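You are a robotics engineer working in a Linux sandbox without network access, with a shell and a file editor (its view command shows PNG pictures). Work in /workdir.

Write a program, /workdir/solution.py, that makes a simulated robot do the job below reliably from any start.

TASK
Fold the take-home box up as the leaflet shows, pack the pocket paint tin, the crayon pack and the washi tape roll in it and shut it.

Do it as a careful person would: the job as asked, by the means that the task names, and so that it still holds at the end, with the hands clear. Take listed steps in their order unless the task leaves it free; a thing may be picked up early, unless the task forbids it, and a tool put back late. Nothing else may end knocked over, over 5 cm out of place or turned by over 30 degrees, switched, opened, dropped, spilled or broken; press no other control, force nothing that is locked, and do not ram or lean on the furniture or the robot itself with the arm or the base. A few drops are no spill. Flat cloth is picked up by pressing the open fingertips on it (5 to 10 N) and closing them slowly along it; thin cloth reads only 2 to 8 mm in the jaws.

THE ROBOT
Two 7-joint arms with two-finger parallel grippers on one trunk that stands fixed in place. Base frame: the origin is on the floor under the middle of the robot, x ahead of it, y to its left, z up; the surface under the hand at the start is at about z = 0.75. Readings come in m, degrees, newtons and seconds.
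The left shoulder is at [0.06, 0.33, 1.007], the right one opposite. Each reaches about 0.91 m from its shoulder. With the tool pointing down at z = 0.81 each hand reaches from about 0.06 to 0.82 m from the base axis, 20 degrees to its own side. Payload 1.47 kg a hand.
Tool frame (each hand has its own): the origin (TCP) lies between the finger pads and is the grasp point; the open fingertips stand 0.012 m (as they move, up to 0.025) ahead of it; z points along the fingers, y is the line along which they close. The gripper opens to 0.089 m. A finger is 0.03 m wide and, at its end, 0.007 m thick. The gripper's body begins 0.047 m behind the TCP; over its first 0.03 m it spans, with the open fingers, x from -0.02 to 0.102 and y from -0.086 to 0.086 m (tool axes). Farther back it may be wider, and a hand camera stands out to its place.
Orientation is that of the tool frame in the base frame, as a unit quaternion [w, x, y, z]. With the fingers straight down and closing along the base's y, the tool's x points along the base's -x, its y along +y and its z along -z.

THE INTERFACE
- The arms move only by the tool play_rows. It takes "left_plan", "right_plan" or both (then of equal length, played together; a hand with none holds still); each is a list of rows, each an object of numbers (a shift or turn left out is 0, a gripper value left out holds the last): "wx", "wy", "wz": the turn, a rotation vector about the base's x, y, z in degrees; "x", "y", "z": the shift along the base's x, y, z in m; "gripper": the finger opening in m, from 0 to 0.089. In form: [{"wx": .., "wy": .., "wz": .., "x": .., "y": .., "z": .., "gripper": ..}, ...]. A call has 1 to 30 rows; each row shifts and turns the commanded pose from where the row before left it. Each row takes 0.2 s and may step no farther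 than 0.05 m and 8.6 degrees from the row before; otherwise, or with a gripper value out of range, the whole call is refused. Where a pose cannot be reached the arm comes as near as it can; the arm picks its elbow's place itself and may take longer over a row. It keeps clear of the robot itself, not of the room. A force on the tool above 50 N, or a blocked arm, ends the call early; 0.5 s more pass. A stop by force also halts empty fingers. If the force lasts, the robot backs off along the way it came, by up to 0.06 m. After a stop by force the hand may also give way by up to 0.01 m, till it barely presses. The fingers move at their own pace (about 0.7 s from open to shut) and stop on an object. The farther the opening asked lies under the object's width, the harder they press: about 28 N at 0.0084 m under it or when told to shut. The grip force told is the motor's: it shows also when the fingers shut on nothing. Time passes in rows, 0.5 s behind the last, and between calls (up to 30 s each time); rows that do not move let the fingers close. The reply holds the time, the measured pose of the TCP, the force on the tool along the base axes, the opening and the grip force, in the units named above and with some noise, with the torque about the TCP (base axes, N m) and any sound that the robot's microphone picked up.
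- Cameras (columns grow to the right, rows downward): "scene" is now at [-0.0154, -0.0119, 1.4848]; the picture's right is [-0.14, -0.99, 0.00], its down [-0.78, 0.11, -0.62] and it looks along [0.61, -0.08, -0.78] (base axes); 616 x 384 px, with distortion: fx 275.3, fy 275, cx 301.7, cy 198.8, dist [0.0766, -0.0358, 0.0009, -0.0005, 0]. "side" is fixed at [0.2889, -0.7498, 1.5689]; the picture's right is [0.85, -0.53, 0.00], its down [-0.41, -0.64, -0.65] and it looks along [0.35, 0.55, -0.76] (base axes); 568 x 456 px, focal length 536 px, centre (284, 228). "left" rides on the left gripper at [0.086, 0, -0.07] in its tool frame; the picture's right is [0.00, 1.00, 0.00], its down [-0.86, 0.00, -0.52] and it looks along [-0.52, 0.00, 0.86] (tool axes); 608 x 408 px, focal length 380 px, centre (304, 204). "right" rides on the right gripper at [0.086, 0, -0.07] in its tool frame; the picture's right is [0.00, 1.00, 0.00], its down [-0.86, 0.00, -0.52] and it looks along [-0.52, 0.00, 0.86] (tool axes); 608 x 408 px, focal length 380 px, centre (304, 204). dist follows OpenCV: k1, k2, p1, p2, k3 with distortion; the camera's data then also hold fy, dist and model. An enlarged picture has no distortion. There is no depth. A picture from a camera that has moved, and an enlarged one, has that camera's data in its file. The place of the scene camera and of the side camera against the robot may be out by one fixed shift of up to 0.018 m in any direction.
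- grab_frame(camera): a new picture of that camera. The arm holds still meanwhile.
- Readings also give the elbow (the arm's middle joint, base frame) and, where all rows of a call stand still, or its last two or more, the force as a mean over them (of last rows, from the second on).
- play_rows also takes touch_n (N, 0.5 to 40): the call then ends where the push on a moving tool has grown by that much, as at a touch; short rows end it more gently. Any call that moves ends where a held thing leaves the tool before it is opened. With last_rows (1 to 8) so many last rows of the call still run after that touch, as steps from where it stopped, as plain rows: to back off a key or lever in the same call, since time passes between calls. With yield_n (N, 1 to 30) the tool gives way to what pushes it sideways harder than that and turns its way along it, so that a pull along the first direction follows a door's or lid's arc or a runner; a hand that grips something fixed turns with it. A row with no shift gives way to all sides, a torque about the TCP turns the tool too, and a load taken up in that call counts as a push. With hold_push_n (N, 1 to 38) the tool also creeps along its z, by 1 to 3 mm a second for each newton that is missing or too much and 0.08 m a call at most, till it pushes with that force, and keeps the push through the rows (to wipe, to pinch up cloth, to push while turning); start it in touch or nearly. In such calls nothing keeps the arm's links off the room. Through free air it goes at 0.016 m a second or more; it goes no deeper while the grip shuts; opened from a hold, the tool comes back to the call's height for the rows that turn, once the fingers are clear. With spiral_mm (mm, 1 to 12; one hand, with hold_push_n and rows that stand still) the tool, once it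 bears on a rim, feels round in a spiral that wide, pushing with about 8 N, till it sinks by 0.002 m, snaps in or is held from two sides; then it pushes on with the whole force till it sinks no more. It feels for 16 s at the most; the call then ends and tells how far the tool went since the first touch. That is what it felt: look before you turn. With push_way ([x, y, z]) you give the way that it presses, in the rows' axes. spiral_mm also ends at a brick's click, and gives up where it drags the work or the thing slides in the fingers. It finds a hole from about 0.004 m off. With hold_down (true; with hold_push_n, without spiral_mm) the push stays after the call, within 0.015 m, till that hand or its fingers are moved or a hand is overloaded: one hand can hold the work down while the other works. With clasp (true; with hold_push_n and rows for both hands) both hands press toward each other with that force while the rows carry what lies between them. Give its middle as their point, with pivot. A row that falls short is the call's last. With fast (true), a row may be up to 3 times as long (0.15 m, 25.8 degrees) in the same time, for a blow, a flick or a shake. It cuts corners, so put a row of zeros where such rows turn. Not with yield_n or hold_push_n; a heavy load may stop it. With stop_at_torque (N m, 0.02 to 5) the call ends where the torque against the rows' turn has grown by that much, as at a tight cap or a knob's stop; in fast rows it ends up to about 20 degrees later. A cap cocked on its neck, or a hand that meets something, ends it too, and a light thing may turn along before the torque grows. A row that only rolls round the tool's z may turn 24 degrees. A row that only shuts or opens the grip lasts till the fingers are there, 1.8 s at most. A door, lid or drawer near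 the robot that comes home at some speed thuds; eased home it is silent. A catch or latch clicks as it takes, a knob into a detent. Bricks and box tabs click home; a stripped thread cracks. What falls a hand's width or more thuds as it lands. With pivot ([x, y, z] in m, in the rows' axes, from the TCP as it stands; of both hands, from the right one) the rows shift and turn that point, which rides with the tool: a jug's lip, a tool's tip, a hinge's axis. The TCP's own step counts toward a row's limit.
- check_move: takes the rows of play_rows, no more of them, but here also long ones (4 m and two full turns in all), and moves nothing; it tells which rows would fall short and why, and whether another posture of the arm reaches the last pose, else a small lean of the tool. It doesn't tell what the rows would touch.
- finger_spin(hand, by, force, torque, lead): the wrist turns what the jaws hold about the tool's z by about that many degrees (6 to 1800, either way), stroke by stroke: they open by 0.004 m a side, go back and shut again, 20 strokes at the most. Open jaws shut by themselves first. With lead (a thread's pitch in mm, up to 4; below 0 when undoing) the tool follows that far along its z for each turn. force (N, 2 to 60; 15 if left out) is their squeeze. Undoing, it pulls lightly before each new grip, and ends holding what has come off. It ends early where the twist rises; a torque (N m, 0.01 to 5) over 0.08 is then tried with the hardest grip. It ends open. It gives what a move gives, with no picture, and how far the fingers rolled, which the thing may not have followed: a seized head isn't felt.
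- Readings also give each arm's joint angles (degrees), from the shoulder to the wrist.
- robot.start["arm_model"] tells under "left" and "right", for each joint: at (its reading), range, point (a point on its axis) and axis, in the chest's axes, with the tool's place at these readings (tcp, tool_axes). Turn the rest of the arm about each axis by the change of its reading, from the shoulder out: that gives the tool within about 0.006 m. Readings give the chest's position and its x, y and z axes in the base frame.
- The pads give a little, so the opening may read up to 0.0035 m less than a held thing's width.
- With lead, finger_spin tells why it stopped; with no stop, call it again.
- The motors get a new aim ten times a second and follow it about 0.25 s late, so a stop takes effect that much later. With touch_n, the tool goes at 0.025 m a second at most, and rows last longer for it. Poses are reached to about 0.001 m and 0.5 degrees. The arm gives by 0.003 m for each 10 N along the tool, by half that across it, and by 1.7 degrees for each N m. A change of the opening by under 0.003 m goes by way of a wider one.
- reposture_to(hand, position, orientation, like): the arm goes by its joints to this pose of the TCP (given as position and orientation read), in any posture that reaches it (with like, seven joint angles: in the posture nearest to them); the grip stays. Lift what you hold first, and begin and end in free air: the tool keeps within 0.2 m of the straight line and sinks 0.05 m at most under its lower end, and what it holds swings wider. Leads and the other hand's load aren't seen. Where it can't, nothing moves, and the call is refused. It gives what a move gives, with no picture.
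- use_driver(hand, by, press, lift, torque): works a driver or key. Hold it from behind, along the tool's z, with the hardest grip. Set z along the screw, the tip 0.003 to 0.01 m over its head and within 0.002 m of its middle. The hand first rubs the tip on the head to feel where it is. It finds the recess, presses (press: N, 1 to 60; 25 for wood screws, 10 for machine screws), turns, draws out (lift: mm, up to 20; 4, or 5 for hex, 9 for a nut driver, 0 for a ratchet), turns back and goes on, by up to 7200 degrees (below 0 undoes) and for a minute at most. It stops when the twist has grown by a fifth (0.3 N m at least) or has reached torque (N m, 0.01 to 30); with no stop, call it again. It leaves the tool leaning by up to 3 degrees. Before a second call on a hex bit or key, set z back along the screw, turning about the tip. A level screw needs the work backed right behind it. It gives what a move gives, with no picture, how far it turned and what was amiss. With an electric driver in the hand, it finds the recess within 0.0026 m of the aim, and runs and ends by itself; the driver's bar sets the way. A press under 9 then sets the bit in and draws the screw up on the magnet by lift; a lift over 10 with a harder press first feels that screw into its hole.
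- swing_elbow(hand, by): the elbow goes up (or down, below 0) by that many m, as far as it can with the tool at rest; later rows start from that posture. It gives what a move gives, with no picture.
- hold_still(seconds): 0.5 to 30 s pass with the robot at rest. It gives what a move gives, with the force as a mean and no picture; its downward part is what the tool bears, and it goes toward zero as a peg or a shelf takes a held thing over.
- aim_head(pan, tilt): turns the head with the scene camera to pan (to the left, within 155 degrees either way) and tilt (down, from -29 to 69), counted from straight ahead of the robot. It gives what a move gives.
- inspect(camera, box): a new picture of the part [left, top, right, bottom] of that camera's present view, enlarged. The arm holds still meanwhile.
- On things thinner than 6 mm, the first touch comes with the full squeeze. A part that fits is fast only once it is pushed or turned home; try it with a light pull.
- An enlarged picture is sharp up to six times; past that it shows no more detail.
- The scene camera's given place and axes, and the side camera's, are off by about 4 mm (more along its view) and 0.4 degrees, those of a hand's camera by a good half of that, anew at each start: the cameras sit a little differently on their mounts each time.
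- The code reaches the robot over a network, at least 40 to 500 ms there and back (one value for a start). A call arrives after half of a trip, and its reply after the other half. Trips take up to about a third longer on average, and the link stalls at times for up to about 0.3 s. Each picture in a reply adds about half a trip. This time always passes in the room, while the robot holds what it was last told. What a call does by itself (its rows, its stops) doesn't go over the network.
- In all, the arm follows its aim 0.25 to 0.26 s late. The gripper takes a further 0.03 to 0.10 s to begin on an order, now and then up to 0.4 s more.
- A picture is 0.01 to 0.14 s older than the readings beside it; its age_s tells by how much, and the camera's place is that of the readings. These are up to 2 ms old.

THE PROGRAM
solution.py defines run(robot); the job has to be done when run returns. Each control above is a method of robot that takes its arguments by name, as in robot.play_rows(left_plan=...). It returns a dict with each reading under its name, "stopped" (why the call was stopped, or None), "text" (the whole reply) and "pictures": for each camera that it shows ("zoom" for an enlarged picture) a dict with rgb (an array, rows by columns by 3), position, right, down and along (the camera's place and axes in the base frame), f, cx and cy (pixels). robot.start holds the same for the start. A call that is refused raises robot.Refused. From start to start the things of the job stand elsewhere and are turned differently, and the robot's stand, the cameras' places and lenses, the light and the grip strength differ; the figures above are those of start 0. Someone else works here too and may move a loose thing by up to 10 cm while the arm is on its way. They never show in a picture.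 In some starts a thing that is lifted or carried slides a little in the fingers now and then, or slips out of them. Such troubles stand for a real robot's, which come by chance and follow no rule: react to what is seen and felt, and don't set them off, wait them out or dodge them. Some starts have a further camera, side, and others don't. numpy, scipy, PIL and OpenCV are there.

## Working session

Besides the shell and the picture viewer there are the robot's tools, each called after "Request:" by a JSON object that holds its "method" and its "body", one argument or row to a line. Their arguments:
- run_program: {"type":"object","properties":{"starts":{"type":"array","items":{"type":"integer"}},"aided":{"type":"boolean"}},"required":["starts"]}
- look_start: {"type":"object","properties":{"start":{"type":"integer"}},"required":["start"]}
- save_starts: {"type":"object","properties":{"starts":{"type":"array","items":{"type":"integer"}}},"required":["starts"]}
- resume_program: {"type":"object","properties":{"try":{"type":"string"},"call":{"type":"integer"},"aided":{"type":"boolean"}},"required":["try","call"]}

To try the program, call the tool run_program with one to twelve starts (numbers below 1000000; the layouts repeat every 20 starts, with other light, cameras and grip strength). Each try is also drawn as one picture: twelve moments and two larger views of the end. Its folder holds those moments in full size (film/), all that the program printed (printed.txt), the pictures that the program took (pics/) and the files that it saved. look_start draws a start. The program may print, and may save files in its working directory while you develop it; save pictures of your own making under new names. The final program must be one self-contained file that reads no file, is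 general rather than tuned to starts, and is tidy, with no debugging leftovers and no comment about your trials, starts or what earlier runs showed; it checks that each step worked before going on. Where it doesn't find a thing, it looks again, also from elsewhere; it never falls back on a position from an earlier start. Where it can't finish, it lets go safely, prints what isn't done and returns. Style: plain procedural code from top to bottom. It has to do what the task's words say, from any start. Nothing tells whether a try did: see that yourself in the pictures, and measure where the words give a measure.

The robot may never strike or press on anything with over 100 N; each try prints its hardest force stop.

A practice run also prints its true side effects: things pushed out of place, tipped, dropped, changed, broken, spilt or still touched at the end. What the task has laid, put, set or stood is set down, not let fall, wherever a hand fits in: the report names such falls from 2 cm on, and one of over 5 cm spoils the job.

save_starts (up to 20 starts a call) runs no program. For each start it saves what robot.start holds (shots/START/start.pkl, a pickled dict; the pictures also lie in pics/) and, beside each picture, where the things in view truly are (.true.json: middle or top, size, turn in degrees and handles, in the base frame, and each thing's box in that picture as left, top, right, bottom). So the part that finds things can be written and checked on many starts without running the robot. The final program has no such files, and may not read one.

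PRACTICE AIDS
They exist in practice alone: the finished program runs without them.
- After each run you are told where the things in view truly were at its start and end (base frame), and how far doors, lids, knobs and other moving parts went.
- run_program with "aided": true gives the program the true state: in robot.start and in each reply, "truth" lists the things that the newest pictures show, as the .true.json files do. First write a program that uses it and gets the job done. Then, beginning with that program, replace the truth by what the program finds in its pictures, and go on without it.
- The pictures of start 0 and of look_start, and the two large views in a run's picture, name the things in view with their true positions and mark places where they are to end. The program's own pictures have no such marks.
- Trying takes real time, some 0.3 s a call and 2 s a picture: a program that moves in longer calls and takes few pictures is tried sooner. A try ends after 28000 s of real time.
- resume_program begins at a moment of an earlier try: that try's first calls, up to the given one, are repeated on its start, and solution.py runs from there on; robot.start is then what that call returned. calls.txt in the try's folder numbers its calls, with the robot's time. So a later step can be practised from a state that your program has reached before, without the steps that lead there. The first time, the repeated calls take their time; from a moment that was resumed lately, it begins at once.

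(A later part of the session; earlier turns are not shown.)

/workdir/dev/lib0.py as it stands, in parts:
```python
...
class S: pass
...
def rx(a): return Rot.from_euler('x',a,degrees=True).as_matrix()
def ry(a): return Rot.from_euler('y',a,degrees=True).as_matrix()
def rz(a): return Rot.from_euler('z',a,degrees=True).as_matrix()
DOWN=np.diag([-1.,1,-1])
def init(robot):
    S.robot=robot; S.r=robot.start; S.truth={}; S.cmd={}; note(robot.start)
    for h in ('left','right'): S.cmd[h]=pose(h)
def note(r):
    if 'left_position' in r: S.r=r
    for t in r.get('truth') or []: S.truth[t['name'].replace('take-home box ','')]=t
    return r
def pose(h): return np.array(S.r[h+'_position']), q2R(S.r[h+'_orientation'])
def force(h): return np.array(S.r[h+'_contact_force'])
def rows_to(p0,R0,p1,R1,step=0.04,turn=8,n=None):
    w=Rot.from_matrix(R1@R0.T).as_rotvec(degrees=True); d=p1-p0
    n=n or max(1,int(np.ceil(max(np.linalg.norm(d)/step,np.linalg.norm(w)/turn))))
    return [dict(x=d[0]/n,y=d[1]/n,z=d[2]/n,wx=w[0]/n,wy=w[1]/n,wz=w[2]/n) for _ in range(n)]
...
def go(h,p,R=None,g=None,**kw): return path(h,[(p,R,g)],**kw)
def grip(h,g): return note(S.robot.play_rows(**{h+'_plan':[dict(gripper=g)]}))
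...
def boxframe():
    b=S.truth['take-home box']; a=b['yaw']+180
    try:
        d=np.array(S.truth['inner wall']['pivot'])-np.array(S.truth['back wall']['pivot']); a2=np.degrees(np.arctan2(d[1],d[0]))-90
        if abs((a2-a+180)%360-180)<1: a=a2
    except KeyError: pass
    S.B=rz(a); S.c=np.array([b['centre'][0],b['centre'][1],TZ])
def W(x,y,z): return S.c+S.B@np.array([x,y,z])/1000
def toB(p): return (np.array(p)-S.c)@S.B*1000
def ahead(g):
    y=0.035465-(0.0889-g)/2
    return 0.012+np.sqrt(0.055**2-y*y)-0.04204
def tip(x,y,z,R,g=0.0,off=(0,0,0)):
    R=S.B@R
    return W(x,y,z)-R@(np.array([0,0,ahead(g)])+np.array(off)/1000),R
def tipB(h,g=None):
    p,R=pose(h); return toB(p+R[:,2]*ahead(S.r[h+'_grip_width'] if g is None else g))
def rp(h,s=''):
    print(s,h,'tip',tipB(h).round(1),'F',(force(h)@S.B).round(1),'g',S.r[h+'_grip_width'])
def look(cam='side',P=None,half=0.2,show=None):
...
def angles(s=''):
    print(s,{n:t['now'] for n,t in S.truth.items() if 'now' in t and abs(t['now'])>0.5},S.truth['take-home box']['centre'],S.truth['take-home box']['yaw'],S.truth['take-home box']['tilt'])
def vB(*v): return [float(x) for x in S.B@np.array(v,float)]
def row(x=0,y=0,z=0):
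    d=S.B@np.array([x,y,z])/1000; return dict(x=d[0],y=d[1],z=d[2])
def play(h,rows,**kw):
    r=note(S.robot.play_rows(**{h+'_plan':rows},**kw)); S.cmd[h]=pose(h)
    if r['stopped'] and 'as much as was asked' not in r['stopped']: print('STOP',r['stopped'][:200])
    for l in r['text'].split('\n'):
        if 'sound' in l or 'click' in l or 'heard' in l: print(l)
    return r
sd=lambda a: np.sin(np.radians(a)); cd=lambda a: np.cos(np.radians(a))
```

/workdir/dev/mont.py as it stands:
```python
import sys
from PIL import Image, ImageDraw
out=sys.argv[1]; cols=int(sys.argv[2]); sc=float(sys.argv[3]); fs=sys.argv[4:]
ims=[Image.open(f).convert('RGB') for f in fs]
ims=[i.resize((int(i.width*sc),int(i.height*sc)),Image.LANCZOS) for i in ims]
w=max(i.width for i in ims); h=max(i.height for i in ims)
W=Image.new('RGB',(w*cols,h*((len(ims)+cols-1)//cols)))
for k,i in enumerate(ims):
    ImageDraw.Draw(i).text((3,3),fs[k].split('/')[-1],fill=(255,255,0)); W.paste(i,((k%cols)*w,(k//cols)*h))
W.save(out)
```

Request:
{"method": "run_program", "body": {
  "starts": [18],
  "aided": true
}}

```text
start 18: the program ran to its end; ended at 97 s after 66 calls; force stops 0; side effects: kit box is still touched; picture: runs/009_start18/film.png
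truly, at the start (base frame, m): take-home box middle [0.437, -0.002, 0.751], turned -179.0 degrees; pocket paint tin middle [0.483, 0.27, 0.759], turned -160.0 degrees; take-home box inside top [0.437, -0.004, 0.753], turned -179.0 degrees; crayon pack middle [0.258, 0.113, 0.759], turned -72.0 degrees; washi tape roll middle [0.317, 0.206, 0.759], turned -91.0 degrees; take-home box inner wall middle [0.435, 0.171, 0.751], turned to -0.0 degrees (shut 90.0, open 0.0); take-home box wall top middle [0.435, 0.141, 0.751], turned to -0.0 degrees (shut 90.0, open 0.0); take-home box right side middle [0.329, -0.003, 0.751], turned to -0.0 degrees (shut 90.0, open 0.0); take-home box front wall middle [0.435, 0.111, 0.751], turned to -0.0 degrees (shut 90.0, open 0.0); take-home box back wall middle [0.438, -0.115, 0.751], turned to -0.0 degrees (shut 90.0, open 0.0); take-home box right back ear middle [0.33, -0.116, 0.751], turned to 0.0 degrees (shut 90.0, open 0.0); take-home box right front ear middle [0.327, 0.109, 0.751], turned to -0.0 degrees (shut 90.0, open 0.0); take-home box left front ear middle [0.543, 0.112, 0.751], turned to -0.0 degrees (shut 90.0, open 0.0); take-home box left side middle [0.545, -0.001, 0.751], turned to -0.0 degrees (shut 90.0, open 0.0); take-home box left back ear middle [0.546, -0.113, 0.751], turned to 0.0 degrees (shut 90.0, open 0.0); take-home box lid middle [0.44, -0.223, 0.751], turned to 0.0 degrees (shut 90.0, open 0.0)
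truly, at the end (base frame, m): take-home box middle [0.442, -0.005, 0.751], turned -179.0 degrees; pocket paint tin middle [0.483, 0.27, 0.759], turned -160.0 degrees; take-home box inside top [0.442, -0.007, 0.753], turned -179.0 degrees; crayon pack middle [0.258, 0.113, 0.759], turned -72.0 degrees; washi tape roll middle [0.317, 0.206, 0.759], turned -91.0 degrees; take-home box right side middle [0.334, -0.008, 0.752], turned to 0.0 degrees (shut 90.0, open 0.0); take-home box left side middle [0.55, -0.003, 0.751], turned to 0.1 degrees (shut 90.0, open 0.0); take-home box front wall middle [0.439, 0.108, 0.752], turned to 0.0 degrees (shut 90.0, open 0.0); take-home box left front ear middle [0.547, 0.109, 0.752], turned to 0.0 degrees (shut 90.0, open 0.0); take-home box wall top middle [0.439, 0.138, 0.752], turned to -0.0 degrees (shut 90.0, open 0.0); take-home box right back ear middle [0.336, -0.12, 0.752], turned to 0.0 degrees (shut 90.0, open 0.0); take-home box right front ear middle [0.331, 0.105, 0.752], turned to -0.0 degrees (shut 90.0, open 0.0); take-home box inner wall middle [0.438, 0.167, 0.752], turned to -0.0 degrees (shut 90.0, open 0.0); take-home box back wall middle [0.444, -0.119, 0.751], turned to 0.0 degrees (shut 90.0, open 0.0); take-home box left back ear middle [0.552, -0.116, 0.752], turned to 0.0 degrees (shut 90.0, open 0.0); take-home box right lid wing middle [0.349, -0.232, 0.752], turned to 0.0 degrees (shut 90.0, open 0.0)
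truly, parts that move: take-home box inner wall turns from 90 (shut) to 0 (open) degrees: -0 at the start, -0 to -0 on the way, -0 at the end; take-home box wall top turns from 90 (shut) to 0 (open) degrees: -0 at the start, -0 to -0 on the way, -0 at the end; take-home box right side turns from 90 (shut) to 0 (open) degrees: -0 at the start, -0 to 13.4 on the way, 0 at the end; take-home box front wall turns from 90 (shut) to 0 (open) degrees: -0 at the start, -0 to -0 on the way, 0 at the end; take-home box back wall turns from 90 (shut) to 0 (open) degrees: -0 at the start, -0 to -0 on the way, 0 at the end; take-home box right back ear turns from 90 (shut) to 0 (open) degrees: 0 at the start, 0 to 0 on the way, 0 at the end; take-home box right front ear turns from 90 (shut) to 0 (open) degrees: -0 at the start, -0 to -0 on the way, -0 at the end; take-home box left front ear turns from 90 (shut) to 0 (open) degrees: -0 at the start, -0 to -0 on the way, 0 at the end
 left tip [47.1 29.2  3.4] F [-6.9  7.8 25.9] g 0.0003
 right tip [-157.7  -10.3    0.1] F [-0.1 -0.9 -0.3] g 0.0
 right tip [-152.   -10.6    0.3] F [-1.1 -0.5  1.1] g 0.0
 right tip [-148.1  -11.4    0.2] F [-8.7 -0.6  3.2] g 0.0
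 left tip [47.1 30.7  3.4] F [-4.7  5.1 25.6] g 0.0003
 {} [0.439, -0.004, 0.751] -179.0 0
 right tip [-147.2  -12.2    2.8] F [-6.1 -0.5 -1.2] g 0.0
 {'right side': 3.0} [0.44, -0.005, 0.751] -179.0 0
 right tip [-145.7  -12.8    8.9] F [-6.9 -0.7 -2.3] g 0.0
 {'right side': 9.3} [0.441, -0.005, 0.751] -179.0 0
 right tip [-144.   -12.7   15. ] F [-6.7 -1.8 -1.4] g 0.0
 {'right side': 13.4} [0.442, -0.005, 0.751] -179.0 0
 right tip [-131.6  -10.6   24. ] F [-0.1 -1.  -0.4] g 0.0
 {} [0.442, -0.005, 0.751] -179.0 0
released {} [0.442, -0.005, 0.751] -179.0 0
released 5s {} [0.442, -0.005, 0.751] -179.0 0
15 right tip [-128.1  -10.6   11. ] F [-0.2  0.1 -0.9] g 0.0
 {} [0.442, -0.005, 0.751] -179.0 0
30 right tip [-126.2  -11.2   20.6] F [-0.1 -0.4 -0.2] g 0.0
 {} [0.442, -0.005, 0.751] -179.0 0
45 right tip [-118.8  -11.    29.6] F [-0.6  0.6  0.2] g 0.0
 {} [0.442, -0.005, 0.751] -179.0 0
released {} [0.442, -0.005, 0.751] -179.0 0
released 5s {} [0.442, -0.005, 0.751] -179.0 0
45 right tip [-118.3  -11.3   29.7] F [0.1 0.5 0.2] g 0.0
 {} [0.442, -0.005, 0.751] -179.0 0
60 right tip [-110.2  -11.    35.8] F [ 0.5  1.1 -0.3] g 0.0
 {} [0.442, -0.005, 0.751] -179.0 0
75 right tip [-101.2  -11.9   40.3] F [0.  0.1 0. ] g 0.0
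 {} [0.442, -0.005, 0.751] -179.0 0
90 right tip [-91.2 -11.   42.3] F [-0.1 -0.1  0.2] g 0.0
 {} [0.442, -0.005, 0.751] -179.0 0
released {} [0.442, -0.005, 0.751] -179.0 0
released 5s {} [0.442, -0.005, 0.751] -179.0 0
90 right tip [-91.8 -10.8  41.8] F [ 0.1 -0.1 -0.5] g 0.0
 {} [0.442, -0.005, 0.751] -179.0 0
100 right tip [-84.3 -12.1  41.9] F [-0.7 -0.7  0.1] g 0.0
 {} [0.442, -0.005, 0.751] -179.0 0
110 right tip [-77.7 -10.8  40.7] F [-0.4  0.1  0.7] g 0.0
 {} [0.442, -0.005, 0.751] -179.0 0
released {} [0.442, -0.005, 0.751] -179.0 0
released 5s {} [0.442, -0.005, 0.751] -179.0 0
110 right tip [-77.3 -10.2  41. ] F [ 0.   0.  -0.3] g 0.0
 {} [0.442, -0.005, 0.751] -179.0 0
120 right tip [-72.  -10.6  38. ] F [-0.5  0.2 -0.6] g 0.0
 {} [0.442, -0.005, 0.751] -179.0 0
130 right tip [-65.5 -10.9  34. ] F [ 0.6 -0.1  0.2] g 0.0
 {} [0.442, -0.005, 0.751] -179.0 0
released {} [0.442, -0.005, 0.751] -179.0 0
released 5s {} [0.442, -0.005, 0.751] -179.0 0
```

```bash
cd /workdir; cat > dev/e4.py <<'EOF'
def run(robot):
    init(robot); boxframe()
    go('left',[0.4,0.35,1.05],DOWN)
    Y=0
    R0=rz(-90)@DOWN
    print(R0)
    g0=0.068; g1=0.052
    tilt=-3.2
    R=ry(tilt)@R0
    xc=-106.5
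    go('right',*tip(xc,Y,50,R,g0),g=g0)
    go('right',*tip(xc,Y,8,R,g0))
    go('right',*tip(xc,Y,-4,R,g0),touch_n=2); rp('right')
    play('right',[{}]*5,hold_push_n=18,push_way=[0,0,-1]); rp('right'); print(S.r['right_wrist_torque'])
    look(P=W(-110,Y,10),half=0.06); angles()
    play('right',[dict(gripper=g1)]+[{}]*3,hold_push_n=18,push_way=[0,0,-1]); rp('right'); print(S.r['right_wrist_torque'],S.r['right_gripper_force'])
    p,Rm=pose('right')
    w=S.r['right_grip_width']
    piv=Rm@np.array([0,w/2+0.005,ahead(w)]); print('pivot',toB(p+piv))
    ax=S.B@np.array([0,1,0])
    for k in range(3):
        p,Rm=pose('right')
        piv=Rm@np.array([0,w/2+0.005,ahead(w)])
        play('right',[dict(wx=ax[0]*5,wy=ax[1]*5)]*3,hold_push_n=18,push_way=[0,0,-1],pivot=[float(v) for v in piv]); rp('right'); print(S.r['right_wrist_torque'],S.r['right_gripper_force'])
        look(P=W(-110,Y,10),half=0.06); angles()
    grip('right',0.07)
    look(P=W(-110,Y,10),half=0.06); angles()
EOF
cat dev/lib0.py dev/e4.py > solution.py
```

```text
(no output)
```

Request:
{"method": "run_program", "body": {
  "starts": [18],
  "aided": true
}}

```text
start 18: the program ran to its end; ended at 18 s after 15 calls; force stops 0; side effects: kit box is still touched; picture: runs/010_start18/film.png
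truly, at the start (base frame, m): take-home box middle [0.437, -0.002, 0.751], turned -179.0 degrees; pocket paint tin middle [0.483, 0.27, 0.759], turned -160.0 degrees; take-home box inside top [0.437, -0.004, 0.753], turned -179.0 degrees; crayon pack middle [0.258, 0.113, 0.759], turned -72.0 degrees; washi tape roll middle [0.317, 0.206, 0.759], turned -91.0 degrees; take-home box inner wall middle [0.435, 0.171, 0.751], turned to -0.0 degrees (shut 90.0, open 0.0); take-home box wall top middle [0.435, 0.141, 0.751], turned to -0.0 degrees (shut 90.0, open 0.0); take-home box right side middle [0.329, -0.003, 0.751], turned to -0.0 degrees (shut 90.0, open 0.0); take-home box front wall middle [0.435, 0.111, 0.751], turned to -0.0 degrees (shut 90.0, open 0.0); take-home box back wall middle [0.438, -0.115, 0.751], turned to -0.0 degrees (shut 90.0, open 0.0); take-home box right back ear middle [0.33, -0.116, 0.751], turned to 0.0 degrees (shut 90.0, open 0.0); take-home box right front ear middle [0.327, 0.109, 0.751], turned to -0.0 degrees (shut 90.0, open 0.0); take-home box left front ear middle [0.543, 0.112, 0.751], turned to -0.0 degrees (shut 90.0, open 0.0); take-home box left side middle [0.545, -0.001, 0.751], turned to -0.0 degrees (shut 90.0, open 0.0); take-home box left back ear middle [0.546, -0.113, 0.751], turned to 0.0 degrees (shut 90.0, open 0.0); take-home box lid middle [0.44, -0.223, 0.751], turned to 0.0 degrees (shut 90.0, open 0.0)
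truly, at the end (base frame, m): take-home box middle [0.446, -0.002, 0.751], turned -180.0 degrees; pocket paint tin middle [0.483, 0.27, 0.759], turned -160.0 degrees; take-home box inside top [0.446, -0.004, 0.753], turned -180.0 degrees; crayon pack middle [0.258, 0.113, 0.759], turned -72.0 degrees; washi tape roll middle [0.317, 0.206, 0.759], turned -91.0 degrees; take-home box right side middle [0.338, -0.003, 0.754], turned to 4.9 degrees (shut 90.0, open 0.0); take-home box right front ear middle [0.337, 0.11, 0.754], turned to 0.1 degrees (shut 90.0, open 0.0); take-home box right back ear middle [0.338, -0.115, 0.754], turned to 0.1 degrees (shut 90.0, open 0.0); take-home box front wall middle [0.445, 0.111, 0.752], turned to 0.1 degrees (shut 90.0, open 0.0); take-home box back wall middle [0.446, -0.116, 0.751], turned to 0.0 degrees (shut 90.0, open 0.0); take-home box wall top middle [0.445, 0.141, 0.752], turned to -0.0 degrees (shut 90.0, open 0.0); take-home box inner wall middle [0.445, 0.17, 0.752], turned to -0.0 degrees (shut 90.0, open 0.0); take-home box left side middle [0.554, -0.002, 0.752], turned to 0.1 degrees (shut 90.0, open 0.0); take-home box right lid wing middle [0.349, -0.227, 0.752], turned to 0.0 degrees (shut 90.0, open 0.0); take-home box left front ear middle [0.553, 0.111, 0.752], turned to 0.1 degrees (shut 90.0, open 0.0); take-home box left back ear middle [0.554, -0.115, 0.752], turned to 0.1 degrees (shut 90.0, open 0.0)
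truly, parts that move: take-home box inner wall turns from 90 (shut) to 0 (open) degrees: -0 at the start, -0 to -0 on the way, -0 at the end; take-home box wall top turns from 90 (shut) to 0 (open) degrees: -0 at the start, -0 to -0 on the way, -0 at the end; take-home box right side turns from 90 (shut) to 0 (open) degrees: -0 at the start, -0 to 11.7 on the way, 4.9 at the end; take-home box front wall turns from 90 (shut) to 0 (open) degrees: -0 at the start, -0 to 0.2 on the way, 0.1 at the end; take-home box back wall turns from 90 (shut) to 0 (open) degrees: -0 at the start, -0 to 0.1 on the way, 0 at the end; take-home box right back ear turns from 90 (shut) to 0 (open) degrees: 0 at the start, 0 to 0.1 on the way, 0.1 at the end; take-home box right front ear turns from 90 (shut) to 0 (open) degrees: -0 at the start, -0 to 0.2 on the way, 0.1 at the end; take-home box left front ear turns from 90 (shut) to 0 (open) degrees: -0 at the start, -0 to 0.1 on the way, 0.1 at the end
[[-0.  1.  0.]
 [ 1.  0.  0.]
 [ 0.  0. -1.]]
 right tip [-107.2    0.6    2.2] F [-0.1 -1.4  1.4] g 0.0677
 right tip [-107.9    0.6    1.5] F [-5.1 -4.6 19.7] g 0.0707
[-0.12, 0.42, 0.06]
 {} [0.437, -0.002, 0.751] -179.0 0
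 right tip [-108.5    2.3    1.5] F [-7.6 -3.  16.9] g 0.0542
[-0.18, 0.42, 0.02] 9.4
pivot [-76.4662   2.49     3.0778]
 right tip [-104.4    3.5    6.2] F [-2.6 -1.8 15.6] g 0.0562
[-0.01, -0.49, 0.06] 13.3
 {'right side': 11.7} [0.439, -0.001, 0.751] -180.0 0
 right tip [-103.8    2.6    4.8] F [0.9 3.2 8.2] g 0.0527
[0.13, -0.03, 0.06] 0.1
 {'right side': 4.9} [0.442, -0.001, 0.751] -179.0 0
STOP stopped in row 1 (right hand): the held thing left the tool; the commanded pose is now the measured one
 right tip [-103.3    2.8    4.8] F [-1.4  0.9  1.8] g 0.0524
[-0.04, 0.01, 0.03] 0.0
 {'right side': 4.9} [0.442, -0.002, 0.751] -179.0 0
 {'right side': 4.9} [0.446, -0.002, 0.751] -180.0 0
```

```bash
cd /workdir; cat runs/010_start18/calls.txt; python3 dev/mont.py pics/m.png 3 0.75 runs/010_start18/pics/*zoom.png
```

```text
1 1.3 s play_rows
2 4.5 s play_rows
3 5.6 s play_rows
4 7.0 s play_rows
5 8.8 s play_rows
6 9.1 s inspect
7 11.2 s play_rows
8 12.6 s play_rows
9 12.8 s inspect
10 14.4 s play_rows
11 14.6 s inspect
12 15.7 s play_rows
13 16.0 s inspect
14 17.3 s play_rows
15 17.6 s inspect
```

View /workdir/pics/m.png

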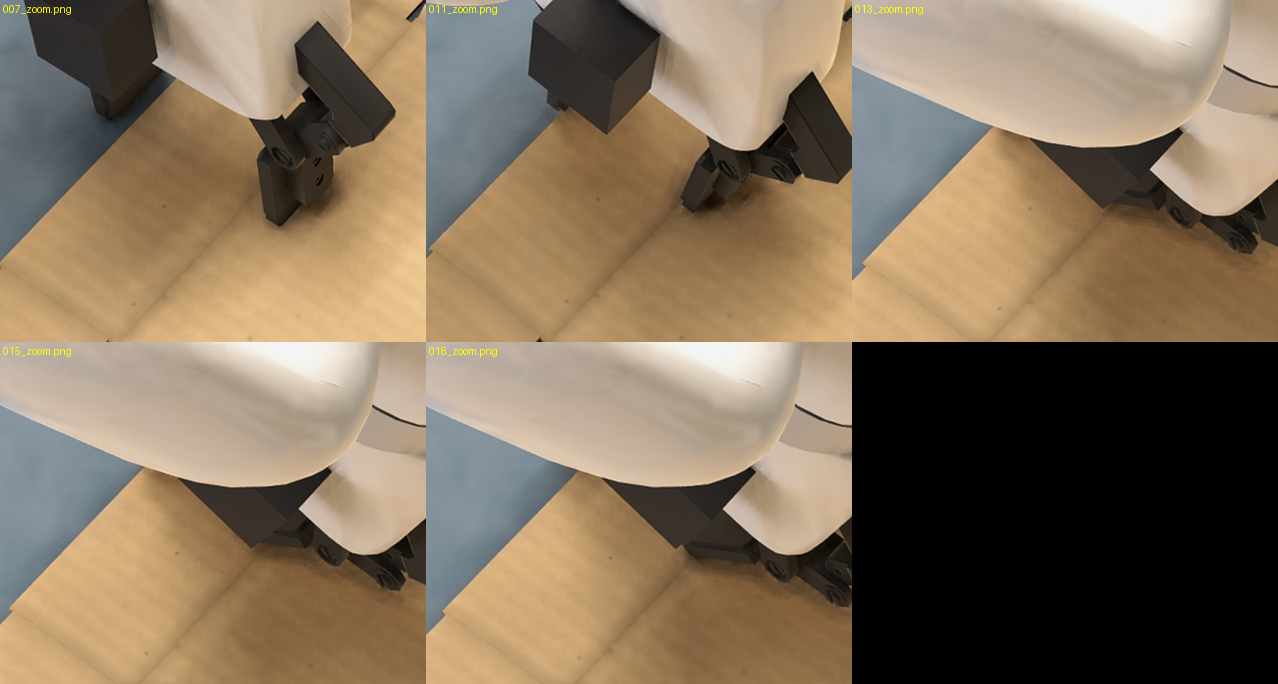

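```bash
cd /workdir; python3 - <<'EOF'
s=open('dev/lib0.py').read()
s=s.replace("""'F',(force(h)@S.B).round(1),'g',S.r[h+'_grip_width'])""","""'z',(pose(h)[1][:,2]@S.B).round(2),'F',(force(h)@S.B).round(1),'g',S.r[h+'_grip_width'],S.r[h+'_gripper_force'])""")
s=s.replace("""def note(r):
""","""KNOWN=('t:','left_','right_','chest','head pan','left joints allow','right joints allow','taken','enlarged','stopped in')
def note(r):
    if 'left_position' in r:
        for l in r['text'].split('\\n'):
            if not l.startswith(KNOWN): print('  >>',l[:220])
""")
s=s.replace("""    for l in r['text'].split('\\n'):
        if 'sound' in l or 'click' in l or 'heard' in l: print(l)
""","")
s+='''
def camto(h,pos,target,roll=0):
    a=np.array(target)-np.array(pos); a/=np.linalg.norm(a)
    r=np.cross(a,[0,0,1.]); r/=np.linalg.norm(r); d=np.cross(a,r)
    C=np.stack([r,d,a],1)@rz(roll)
    T=np.array([[0,1,0],[-0.8554,0,-0.518],[-0.518,0,0.8554]]).T
    R=C@np.linalg.inv(T); R=Rot.from_matrix(R).as_matrix()
    return np.array(pos)-R@np.array([0.086,0,-0.07]),R
'''
open('dev/lib0.py','w').write(s)
s=open('dev/e4.py').read()
s=s.replace("go('left',[0.4,0.35,1.05],DOWN)","go('left',*camto('left',W(-110,330,150),W(-110,0,30)))")
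s=s.replace("look(P=W(-110,Y,10),half=0.06)","look('left',P=W(-100,Y,40),half=0.06)")
s=s.replace("[dict(wx=ax[0]*5,wy=ax[1]*5)]*3","[dict(wx=ax[0]*3,wy=ax[1]*3)]*3")
open('dev/e4.py','w').write(s)
EOF
cat dev/lib0.py dev/e4.py > solution.py
```

```text
(no output)
```

Request:
{"method": "run_program", "body": {
  "starts": [18],
  "aided": true
}}

```text
start 18: the program ran to its end; ended at 26 s after 20 calls; force stops 0; side effects: kit box is still touched; kit box right side is still touched; picture: runs/011_start18/film.png
truly, at the start (base frame, m): take-home box middle [0.437, -0.002, 0.751], turned -179.0 degrees; pocket paint tin middle [0.483, 0.27, 0.759], turned -160.0 degrees; take-home box inside top [0.437, -0.004, 0.753], turned -179.0 degrees; crayon pack middle [0.258, 0.113, 0.759], turned -72.0 degrees; washi tape roll middle [0.317, 0.206, 0.759], turned -91.0 degrees; take-home box inner wall middle [0.435, 0.171, 0.751], turned to -0.0 degrees (shut 90.0, open 0.0); take-home box wall top middle [0.435, 0.141, 0.751], turned to -0.0 degrees (shut 90.0, open 0.0); take-home box right side middle [0.329, -0.003, 0.751], turned to -0.0 degrees (shut 90.0, open 0.0); take-home box front wall middle [0.435, 0.111, 0.751], turned to -0.0 degrees (shut 90.0, open 0.0); take-home box back wall middle [0.438, -0.115, 0.751], turned to -0.0 degrees (shut 90.0, open 0.0); take-home box right back ear middle [0.33, -0.116, 0.751], turned to 0.0 degrees (shut 90.0, open 0.0); take-home box right front ear middle [0.327, 0.109, 0.751], turned to -0.0 degrees (shut 90.0, open 0.0); take-home box left front ear middle [0.543, 0.112, 0.751], turned to -0.0 degrees (shut 90.0, open 0.0); take-home box left side middle [0.545, -0.001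, 0.751], turned to -0.0 degrees (shut 90.0, open 0.0); take-home box left back ear middle [0.546, -0.113, 0.751], turned to 0.0 degrees (shut 90.0, open 0.0); take-home box lid middle [0.44, -0.223, 0.751], turned to 0.0 degrees (shut 90.0, open 0.0)
truly, at the end (base frame, m): take-home box middle [0.446, -0.002, 0.751], turned 180.0 degrees; pocket paint tin middle [0.483, 0.27, 0.759], turned -160.0 degrees; take-home box inside top [0.446, -0.004, 0.753], turned 180.0 degrees; crayon pack middle [0.258, 0.113, 0.759], turned -72.0 degrees; washi tape roll middle [0.317, 0.206, 0.759], turned -91.0 degrees; take-home box right side middle [0.338, -0.002, 0.753], turned to 4.0 degrees (shut 90.0, open 0.0); take-home box right front ear middle [0.339, 0.111, 0.753], turned to 0.0 degrees (shut 90.0, open 0.0); take-home box right back ear middle [0.338, -0.114, 0.753], turned to 0.0 degrees (shut 90.0, open 0.0); take-home box front wall middle [0.447, 0.111, 0.752], turned to 0.0 degrees (shut 90.0, open 0.0); take-home box back wall middle [0.446, -0.115, 0.751], turned to 0.0 degrees (shut 90.0, open 0.0); take-home box inner wall middle [0.447, 0.171, 0.752], turned to -0.0 degrees (shut 90.0, open 0.0); take-home box wall top middle [0.447, 0.141, 0.752], turned to -0.0 degrees (shut 90.0, open 0.0); take-home box left side middle [0.555, -0.002, 0.752], turned to 0.0 degrees (shut 90.0, open 0.0); take-home box right lid wing middle [0.348, -0.226, 0.752], turned to 0.0 degrees (shut 90.0, open 0.0); take-home box left front ear middle [0.555, 0.11, 0.752], turned to 0.0 degrees (shut 90.0, open 0.0); take-home box left back ear middle [0.554, -0.115, 0.752], turned to 0.0 degrees (shut 90.0, open 0.0)
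truly, parts that move: take-home box inner wall turns from 90 (shut) to 0 (open) degrees: -0 at the start, -0 to -0 on the way, -0 at the end; take-home box wall top turns from 90 (shut) to 0 (open) degrees: -0 at the start, -0 to -0 on the way, -0 at the end; take-home box right side turns from 90 (shut) to 0 (open) degrees: -0 at the start, -0 to 19.7 on the way, 4 at the end; take-home box front wall turns from 90 (shut) to 0 (open) degrees: -0 at the start, -0 to 0.1 on the way, 0 at the end; take-home box back wall turns from 90 (shut) to 0 (open) degrees: -0 at the start, -0 to 0.1 on the way, 0 at the end; take-home box right back ear turns from 90 (shut) to 0 (open) degrees: 0 at the start, 0 to 0 on the way, 0 at the end; take-home box right front ear turns from 90 (shut) to 0 (open) degrees: -0 at the start, -0 to -0 on the way, 0 at the end; take-home box left front ear turns from 90 (shut) to 0 (open) degrees: -0 at the start, -0 to -0 on the way, 0 at the end
  >> the left wrist leant on something, up to 17 N
  >> stops so far: 1
STOP left stopped in row 16 (left hand): the arm was blocked (hand on something outside); the commanded pose is now the measured one
[[-0.  1.  0.]
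 [ 1.  0.  0.]
 [ 0.  0. -1.]]
  >> stops so far: 1
  >> stops so far: 1
  >> stops so far: 1
 right tip [-107.3    0.3    2.3] z [ 0.05  0.   -1.  ] F [-0.3 -0.9  1.5] g 0.0681 0.3
  >> stops so far: 1
 right tip [-108.     0.5    1.5] z [ 0.05  0.   -1.  ] F [-5.3 -6.4 17.4] g 0.0703 7.8
[-0.16, 0.52, 0.06]
 {} [0.437, -0.002, 0.751] -179.0 0
  >> stops so far: 1
 right tip [-109.3    2.1    1.5] z [ 0.05  0.   -1.  ] F [-9.7 -3.4 17.5] g 0.0542 8.5
[-0.16, 0.45, 0.13] 8.5
pivot [-77.2687   2.3003   3.0778]
  >> stops so far: 1
 right tip [-105.5    2.7    4.2] z [-0.08  0.   -1.  ] F [-6.2 -2.9 19.5] g 0.0557 14.0
[-0.06, -0.48, -0.11] 14.0
 {'right side': 6.8} [0.438, 0.0, 0.751] -179.0 0
  >> stops so far: 1
 right tip [-105.7    2.7    6.3] z [-0.24  0.   -0.97] F [-5.1 -1.  16.2] g 0.0562 14.8
[0.09, -0.31, -0.04] 14.8
 {'right side': 12.7} [0.438, 0.0, 0.751] -179.0 0
  >> stops so far: 1
 right tip [-104.3    2.9    8. ] z [-0.39  0.   -0.92] F [-5.   1.  15.3] g 0.0591 16.7
[-0.11, -0.31, -0.13] 16.7
 {'right side': 19.7} [0.438, 0.0, 0.751] -179.0 0
  >> stops so far: 1
 {'right side': 4.0} [0.446, -0.002, 0.751] 180.0 0
```

```bash
cd /workdir; sed -i "s/'enlarged','stopped in')/'enlarged','stopped in','stops so far')/" dev/lib0.py; python3 dev/mont.py pics/m.png 3 0.75 runs/011_start18/pics/*zoom.png runs/011_start18/film/11*
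```

```text
(no output)
```

View /workdir/pics/m.png

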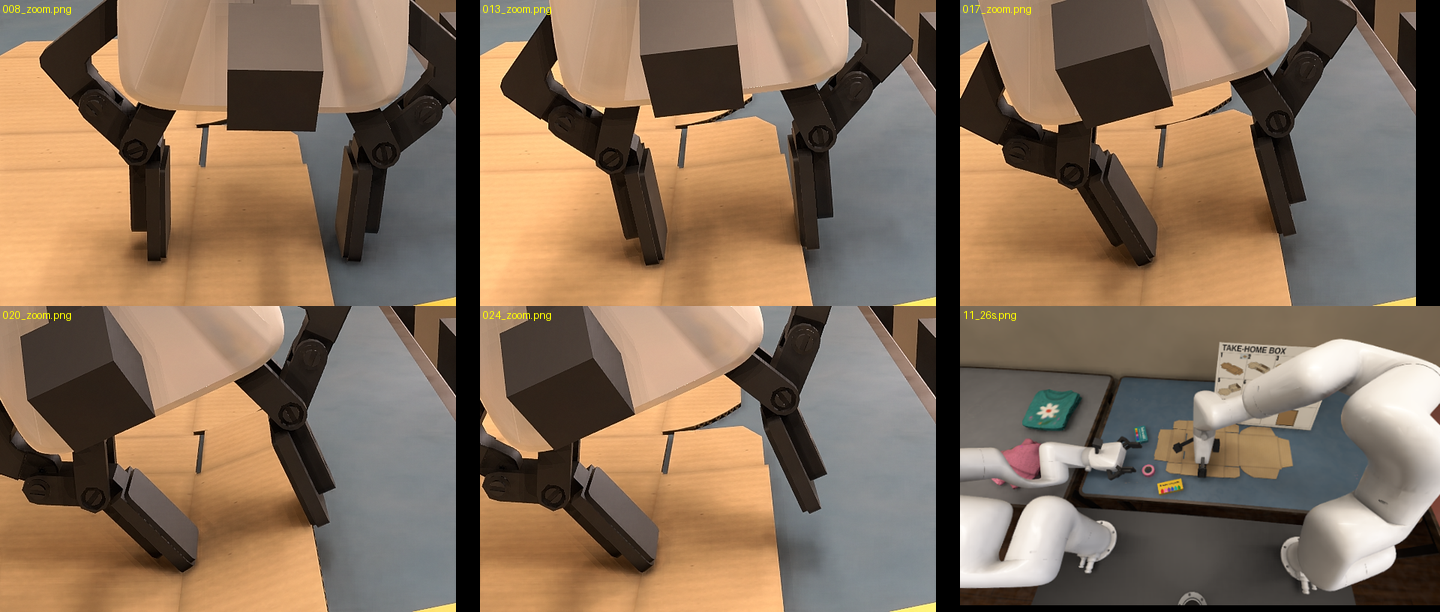

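```bash
cd /workdir; cat > dev/e2.py <<'EOF'
def run(robot):
    init(robot); boxframe()
    RL=rx(-20)@DOWN
    go('left',*tip(45,10,60,RL),g=0.0)
    go('left',*tip(45,10,12,RL))
    r=go('left',*tip(45,10,0,RL),touch_n=3)
    play('left',[{}]*5,hold_push_n=25,hold_down=True,push_way=[0,0,-1]); rp('left')
    look(); boxframe()
    RR=rz(0)@DOWN
    Y=-5
    go('right',*tip(-158,Y,60,RR),g=0.0)
    go('right',*tip(-158,Y,8,RR))
    go('right',*tip(-158,Y,-4,RR),touch_n=2); rp('right')
    go('right',*tip(-152,Y,-0.6,RR)); rp('right')
    play('right',[{}]*3,hold_push_n=12,push_way=vB(1,0,0)); rp('right'); rp('left')
    A=np.arange(0,50,5)
    play('right',[row(x=53.4*(cd(a)-cd(a+5)),z=53.4*(sd(a+5)-sd(a))) for a in A],hold_push_n=12,push_way=vB(1,0,0)); rp('right'); look(); angles()
    x,y,z=tipB('right')
    go('right',*tip(x-35,Y,z,RR)); look(); angles('released'); boxframe()
    robot.hold_still(seconds=5); look(); angles('released 5s')
    if S.truth['right side']['now']<8: return
    RR=rz(-90)@DOWN
    go('right',*tip(-160,Y,z,RR)); 
    go('right',*tip(-160,Y,3,RR)); 
    def at(a,r): return (-81.4-r*cd(a)-1.5*sd(a)-7,Y,1.5+r*sd(a)-1.5*cd(a))
    go('right',*tip(-135,Y,5,RR)); 
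    last=30
    for A in (60,90,110,130):
        for a in range(last,A+1,30 if A<=90 else 20):
            go('right',*tip(*at(a,40),RR),step=0.005); note(robot.hold_still(seconds=1)); look(); rp('right',a); angles()
        go('right',*tip(*at(max(A-50,5),45),RR),step=0.005); look(); angles('released')
        robot.hold_still(seconds=5); look(); angles('released 5s')
        last=A
EOF
cat dev/lib0.py dev/e2.py > solution.py
```

```text
(no output)
```

Request:
{"method": "run_program", "body": {
  "starts": [18],
  "aided": true
}}

```text
start 18: the program ran to its end; ended at 26 s after 16 calls; force stops 0; side effects: kit box is still touched; picture: runs/012_start18/film.png
truly, at the start (base frame, m): take-home box middle [0.437, -0.002, 0.751], turned -179.0 degrees; pocket paint tin middle [0.483, 0.27, 0.759], turned -160.0 degrees; take-home box inside top [0.437, -0.004, 0.753], turned -179.0 degrees; crayon pack middle [0.258, 0.113, 0.759], turned -72.0 degrees; washi tape roll middle [0.317, 0.206, 0.759], turned -91.0 degrees; take-home box inner wall middle [0.435, 0.171, 0.751], turned to -0.0 degrees (shut 90.0, open 0.0); take-home box wall top middle [0.435, 0.141, 0.751], turned to -0.0 degrees (shut 90.0, open 0.0); take-home box right side middle [0.329, -0.003, 0.751], turned to -0.0 degrees (shut 90.0, open 0.0); take-home box front wall middle [0.435, 0.111, 0.751], turned to -0.0 degrees (shut 90.0, open 0.0); take-home box back wall middle [0.438, -0.115, 0.751], turned to -0.0 degrees (shut 90.0, open 0.0); take-home box right back ear middle [0.33, -0.116, 0.751], turned to 0.0 degrees (shut 90.0, open 0.0); take-home box right front ear middle [0.327, 0.109, 0.751], turned to -0.0 degrees (shut 90.0, open 0.0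); take-home box left front ear middle [0.543, 0.112, 0.751], turned to -0.0 degrees (shut 90.0, open 0.0); take-home box left side middle [0.545, -0.001, 0.751], turned to -0.0 degrees (shut 90.0, open 0.0); take-home box left back ear middle [0.546, -0.113, 0.751], turned to 0.0 degrees (shut 90.0, open 0.0); take-home box lid middle [0.44, -0.223, 0.751], turned to 0.0 degrees (shut 90.0, open 0.0)
truly, at the end (base frame, m): take-home box middle [0.444, -0.004, 0.751], turned -179.0 degrees; pocket paint tin middle [0.483, 0.27, 0.759], turned -160.0 degrees; take-home box inside top [0.444, -0.006, 0.753], turned -179.0 degrees; crayon pack middle [0.258, 0.113, 0.759], turned -72.0 degrees; washi tape roll middle [0.317, 0.206, 0.759], turned -91.0 degrees; take-home box left side middle [0.552, -0.003, 0.752], turned to 0.1 degrees (shut 90.0, open 0.0); take-home box right side middle [0.336, -0.006, 0.751], turned to 0.0 degrees (shut 90.0, open 0.0); take-home box front wall middle [0.442, 0.109, 0.752], turned to 0.0 degrees (shut 90.0, open 0.0); take-home box left front ear middle [0.55, 0.11, 0.752], turned to 0.0 degrees (shut 90.0, open 0.0); take-home box right back ear middle [0.338, -0.119, 0.752], turned to 0.0 degrees (shut 90.0, open 0.0); take-home box right front ear middle [0.334, 0.106, 0.752], turned to 0.0 degrees (shut 90.0, open 0.0); take-home box wall top middle [0.441, 0.139, 0.752], turned to -0.0 degrees (shut 90.0, open 0.0); take-home box back wall middle [0.446, -0.118, 0.751], turned to 0.0 degrees (shut 90.0, open 0.0); take-home box left back ear middle [0.554, -0.115, 0.752], turned to 0.1 degrees (shut 90.0, open 0.0); take-home box inner wall middle [0.441, 0.168, 0.752], turned to -0.0 degrees (shut 90.0, open 0.0); take-home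 box right lid wing middle [0.35, -0.231, 0.752], turned to -0.0 degrees (shut 90.0, open 0.0)
truly, parts that move: take-home box inner wall turns from 90 (shut) to 0 (open) degrees: -0 at the start, -0 to -0 on the way, -0 at the end; take-home box wall top turns from 90 (shut) to 0 (open) degrees: -0 at the start, -0 to -0 on the way, -0 at the end; take-home box right side turns from 90 (shut) to 0 (open) degrees: -0 at the start, -0 to -0 on the way, 0 at the end; take-home box front wall turns from 90 (shut) to 0 (open) degrees: -0 at the start, -0 to -0 on the way, 0 at the end; take-home box back wall turns from 90 (shut) to 0 (open) degrees: -0 at the start, -0 to 0.1 on the way, 0 at the end; take-home box right back ear turns from 90 (shut) to 0 (open) degrees: 0 at the start, 0 to 0 on the way, 0 at the end; take-home box right front ear turns from 90 (shut) to 0 (open) degrees: -0 at the start, -0 to -0 on the way, 0 at the end; take-home box left front ear turns from 90 (shut) to 0 (open) degrees: -0 at the start, -0 to -0 on the way, 0 at the end
 left tip [47.8  8.7  3. ] z [ 0.   -0.35 -0.94] F [-8.3  6.  24.3] g 0.0003 22.7
 right tip [-157.9   -5.8    0.4] z [-0.  0. -1.] F [-0.9 -0.9  0.9] g 0.0 22.6
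 right tip [-151.9   -5.     0.3] z [ 0.01  0.   -1.  ] F [-0.9  0.2  2.9] g 0.0 22.5
 right tip [-146.8   -5.6    0.1] z [-0. -0. -1.] F [-9.6 -1.6  5.3] g 0.0 22.2
 left tip [49.6  8.9  3.2] z [ 0.01 -0.35 -0.94] F [-3.4  3.9 24.1] g 0.0003 22.9
 right tip [-100.    -6.    40.2] z [ 0.01  0.   -1.  ] F [ 0.3  0.1 -0.2] g 0.0 22.8
 {} [0.444, -0.004, 0.751] -179.0 0
released {} [0.444, -0.004, 0.751] -179.0 0
released 5s {} [0.444, -0.004, 0.751] -179.0 0
```

```bash
cd /workdir; cat >> dev/lib0.py <<'EOF'
def path2(wps,step=0.04,turn=8,**kw):
    cur={h:S.cmd[h] for h in S.cmd}; rows={h:[] for h in S.cmd}
    for w in wps:
        n=max(len(rows_to(*cur[h],w[h][0],w[h][1],step,turn)) for h in w)
        for h in cur:
            t=w.get(h,cur[h]); rs=rows_to(*cur[h],t[0],t[1],n=n)
            if len(t)>2: rs[0]['gripper']=t[2]
            rows[h]+=rs; cur[h]=t[:2]
    for i in range(0,len(rows['left']),30):
        r=note(S.robot.play_rows(left_plan=rows['left'][i:i+30],right_plan=rows['right'][i:i+30],**kw))
        if r['stopped']:
            ('as much as was asked' in r['stopped']) or print('STOP',r['stopped'][:200]); S.cmd={h:pose(h) for h in cur}; return r
    S.cmd=cur
    return r
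def go2(l,r,**kw): return path2([{'left':l,'right':r}],**kw)
EOF
cat > dev/e5.py <<'EOF'
def run(robot):
    init(robot); boxframe()
    Y=-30
    RN=ry(2)@DOWN; RF=ry(-2)@DOWN
    def N(x,z): return tip(-x,Y,z,RN,0,(-15,0,0))
    def F(x,z): return tip(x,Y,z,RF,0,(15,0,0))
    go('right',*F(143,150),g=0.0)
    go('left',*N(143,150),g=0.0)
    go2(N(143,8),F(143,8))
    go('right',*F(143,-4),touch_n=2)
    go('left',*N(143,-4),touch_n=2)
    def both(x,z,**kw):
        go2(N(x,z),F(x,z),**kw); rp('left',(x,z)); rp('right'); 
    both(137,-0.3)
    both(133.5,-0.3)
    look(); angles()
    both(133,5,step=0.003); look(); angles()
    for x,z in ((132.5,10),(131,14),(129,17),(126,20),(120,22),(110,24),(100,26),(90,30)):
        both(x,z,step=0.003); look(); angles()
    both(140,30); look(); angles('released')
    robot.hold_still(seconds=5); look(); angles('released')
EOF
cat dev/lib0.py dev/e5.py > solution.py
```

```text
(no output)
```

Request:
{"method": "run_program", "body": {
  "starts": [18],
  "aided": true
}}

```text
start 18: the program ran to its end; ended at 36 s after 30 calls; force stops 0; side effects: kit box left side is still touched; picture: runs/013_start18/film.png
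truly, at the start (base frame, m): take-home box middle [0.437, -0.002, 0.751], turned -179.0 degrees; pocket paint tin middle [0.483, 0.27, 0.759], turned -160.0 degrees; take-home box inside top [0.437, -0.004, 0.753], turned -179.0 degrees; crayon pack middle [0.258, 0.113, 0.759], turned -72.0 degrees; washi tape roll middle [0.317, 0.206, 0.759], turned -91.0 degrees; take-home box inner wall middle [0.435, 0.171, 0.751], turned to -0.0 degrees (shut 90.0, open 0.0); take-home box wall top middle [0.435, 0.141, 0.751], turned to -0.0 degrees (shut 90.0, open 0.0); take-home box right side middle [0.329, -0.003, 0.751], turned to -0.0 degrees (shut 90.0, open 0.0); take-home box front wall middle [0.435, 0.111, 0.751], turned to -0.0 degrees (shut 90.0, open 0.0); take-home box back wall middle [0.438, -0.115, 0.751], turned to -0.0 degrees (shut 90.0, open 0.0); take-home box right back ear middle [0.33, -0.116, 0.751], turned to 0.0 degrees (shut 90.0, open 0.0); take-home box right front ear middle [0.327, 0.109, 0.751], turned to -0.0 degrees (shut 90.0, open 0.0); take-home box left front ear middle [0.543, 0.112, 0.751], turned to -0.0 degrees (shut 90.0, open 0.0); take-home box left side middle [0.545, -0.001, 0.751], turned to -0.0 degrees (shut 90.0, open 0.0); take-home box left back ear middle [0.546, -0.113, 0.751], turned to 0.0 degrees (shut 90.0, open 0.0); take-home box lid middle [0.44, -0.223, 0.751], turned to 0.0 degrees (shut 90.0, open 0.0)
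truly, at the end (base frame, m): take-home box middle [0.484, 0.015, 0.751], turned 173.0 degrees; pocket paint tin middle [0.483, 0.27, 0.759], turned -160.0 degrees; take-home box inside top [0.484, 0.014, 0.753], turned 173.0 degrees; crayon pack middle [0.258, 0.113, 0.759], turned -72.0 degrees; washi tape roll middle [0.317, 0.206, 0.759], turned -91.0 degrees; take-home box left side middle [0.572, 0.005, 0.777], turned to 74.0 degrees (shut 90.0, open 0.0); take-home box left back ear middle [0.559, -0.107, 0.777], turned to -1.3 degrees (shut 90.0, open 0.0); take-home box right back ear middle [0.363, -0.083, 0.757], turned to -0.0 degrees (shut 90.0, open 0.0); take-home box right side middle [0.377, 0.029, 0.757], turned to 11.6 degrees (shut 90.0, open 0.0); take-home box back wall middle [0.47, -0.097, 0.751], turned to -0.0 degrees (shut 90.0, open 0.0); take-home box left front ear middle [0.586, 0.116, 0.777], turned to -1.2 degrees (shut 90.0, open 0.0); take-home box right lid wing middle [0.359, -0.196, 0.752], turned to 0.0 degrees (shut 90.0, open 0.0); take-home box front wall middle [0.498, 0.128, 0.751], turned to -0.0 degrees (shut 90.0, open 0.0); take-home box left lid wing middle [0.553, -0.22, 0.752], turned to 0.4 degrees (shut 90.0, open 0.0); take-home box right front ear middle [0.391, 0.14, 0.757], turned to -0.0 degrees (shut 90.0, open 0.0); take-home box wall top middle [0.501, 0.158, 0.752], turned to 0.0 degrees (shut 90.0, open 0.0)
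truly, parts that move: take-home box inner wall turns from 90 (shut) to 0 (open) degrees: -0 at the start, -0 to -0 on the way, -0 at the end; take-home box wall top turns from 90 (shut) to 0 (open) degrees: -0 at the start, -0 to -0 on the way, 0 at the end; take-home box right side turns from 90 (shut) to 0 (open) degrees: -0 at the start, -0 to 29.6 on the way, 11.6 at the end; take-home box front wall turns from 90 (shut) to 0 (open) degrees: -0 at the start, -0 to 0.3 on the way, -0 at the end; take-home box back wall turns from 90 (shut) to 0 (open) degrees: -0 at the start, -1.7 to 0.3 on the way, -0 at the end; take-home box right back ear turns from 90 (shut) to 0 (open) degrees: 0 at the start, 0 to 0 on the way, -0 at the end; take-home box right front ear turns from 90 (shut) to 0 (open) degrees: -0 at the start, -0 to -0 on the way, -0 at the end; take-home box left front ear turns from 90 (shut) to 0 (open) degrees: -0 at the start, -1.2 to -0 on the way, -1.2 at the end
04 -0.   -1.  ] F [ 3.4 -0.  -0.8] g 0.0 21.8
 {'back wall': -0.8} [0.437, -0.002, 0.756] -180.0 0
(132.5, 10) left tip [-149.6  -29.6    9.4] z [-0.04  0.   -1.  ] F [-3.4 -0.6  0.2] g 0.0 22.4
 right tip [149.3 -29.8  10.2] z [ 0.04 -0.   -1.  ] F [ 3.8  0.1 -0.4] g 0.0 21.7
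 {'back wall': -1.4} [0.437, -0.002, 0.761] -179.0 0
(131, 14) left tip [-149.7  -29.    13.4] z [-0.04  0.   -1.  ] F [-5.2  0.3 -0.2] g 0.0 21.8
 right tip [149.1 -31.2  15.4] z [ 0.04 -0.   -1.  ] F [ 4.8 -0.8 -0.5] g 0.0 22.0
 {'back wall': -1.7} [0.437, -0.002, 0.765] -180.0 1
(129, 17) left tip [-149.   -29.5   16.2] z [-0.04  0.   -1.  ] F [-9.   0.  -0.1] g 0.0 22.3
 right tip [149.6 -31.6  18.2] z [ 0.05 -0.   -1.  ] F [ 8.  -0.2 -0.5] g 0.0 22.0
 {'back wall': -1.7} [0.437, -0.002, 0.768] -180.0 1
(126, 20) left tip [-149.2  -30.2   17.8] z [-0.05  0.   -1.  ] F [-12.    0.1  -0.8] g 0.0 21.7
 right tip [149.3 -32.2  24.8] z [ 0.06  0.   -1.  ] F [11.5 -0.4  0.9] g 0.0 21.9
 {'right side': 1.5, 'back wall': -1.7, 'left side': 1.0} [0.437, -0.003, 0.771] -180.0 2
(120, 22) left tip [-147.8  -28.9   18.5] z [-0.06  0.01 -1.  ] F [-18.5  -0.2  -1.2] g 0.0 21.8
 right tip [147.9 -32.7  28.3] z [ 0.07  0.   -1.  ] F [19.1 -0.2 -0.3] g 0.0 21.7
 {'right side': 13.6, 'left side': 14.5} [0.438, -0.003, 0.762] 180.0 2
(110, 24) left tip [-139.5  -30.6   23.5] z [-0.06  0.01 -1.  ] F [-24.6   0.4   5.5] g 0.0 22.1
 right tip [139.2 -31.3  38.7] z [ 0.07  0.01 -1.  ] F [17.6 -1.2 10.3] g 0.0 21.2
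 {'right side': 25.4, 'left side': 44.9} [0.442, -0.003, 0.751] -180.0 0
(100, 26) left tip [-131.   -32.4   27.2] z [-0.06  0.   -1.  ] F [-25.6   0.3   9.4] g 0.0 22.8
 right tip [131.9 -29.2  49.2] z [ 0.08  0.01 -1.  ] F [15.1 -1.3 23. ] g 0.0 22.2
 {'right side': 29.6, 'left side': 64.1} [0.448, -0.002, 0.751] -179.0 0
(90, 30) left tip [-105.7  -30.7   30.6] z [-0.03 -0.   -1.  ] F [ 0.2 -0.1 -0.1] g 0.0 22.5
 right tip [104.1 -24.4  48.4] z [ 0.03  0.01 -1.  ] F [-10.8  -2.9  27.4] g 0.0 22.1
 {'right side': 11.6, 'left side': 119.1} [0.469, 0.003, 0.751] -178.0 0
(140, 30) left tip [-154.5  -30.    29.7] z [-0.03 -0.   -1.  ] F [ 0.   0.  -0.6] g 0.0 23.0
 right tip [155.1 -30.8  30.7] z [ 0.03 -0.   -1.  ] F [ 0.3 -0.7 -0.2] g 0.0 22.6
released {'right side': 11.6, 'left front ear': -1.2, 'left side': 74.1, 'left back ear': -1.3} [0.484, 0.015, 0.752] 173.0 0
released {'right side': 11.6, 'left front ear': -1.2, 'left side': 74.0, 'left back ear': -1.3} [0.484, 0.015, 0.751] 173.0 0
```

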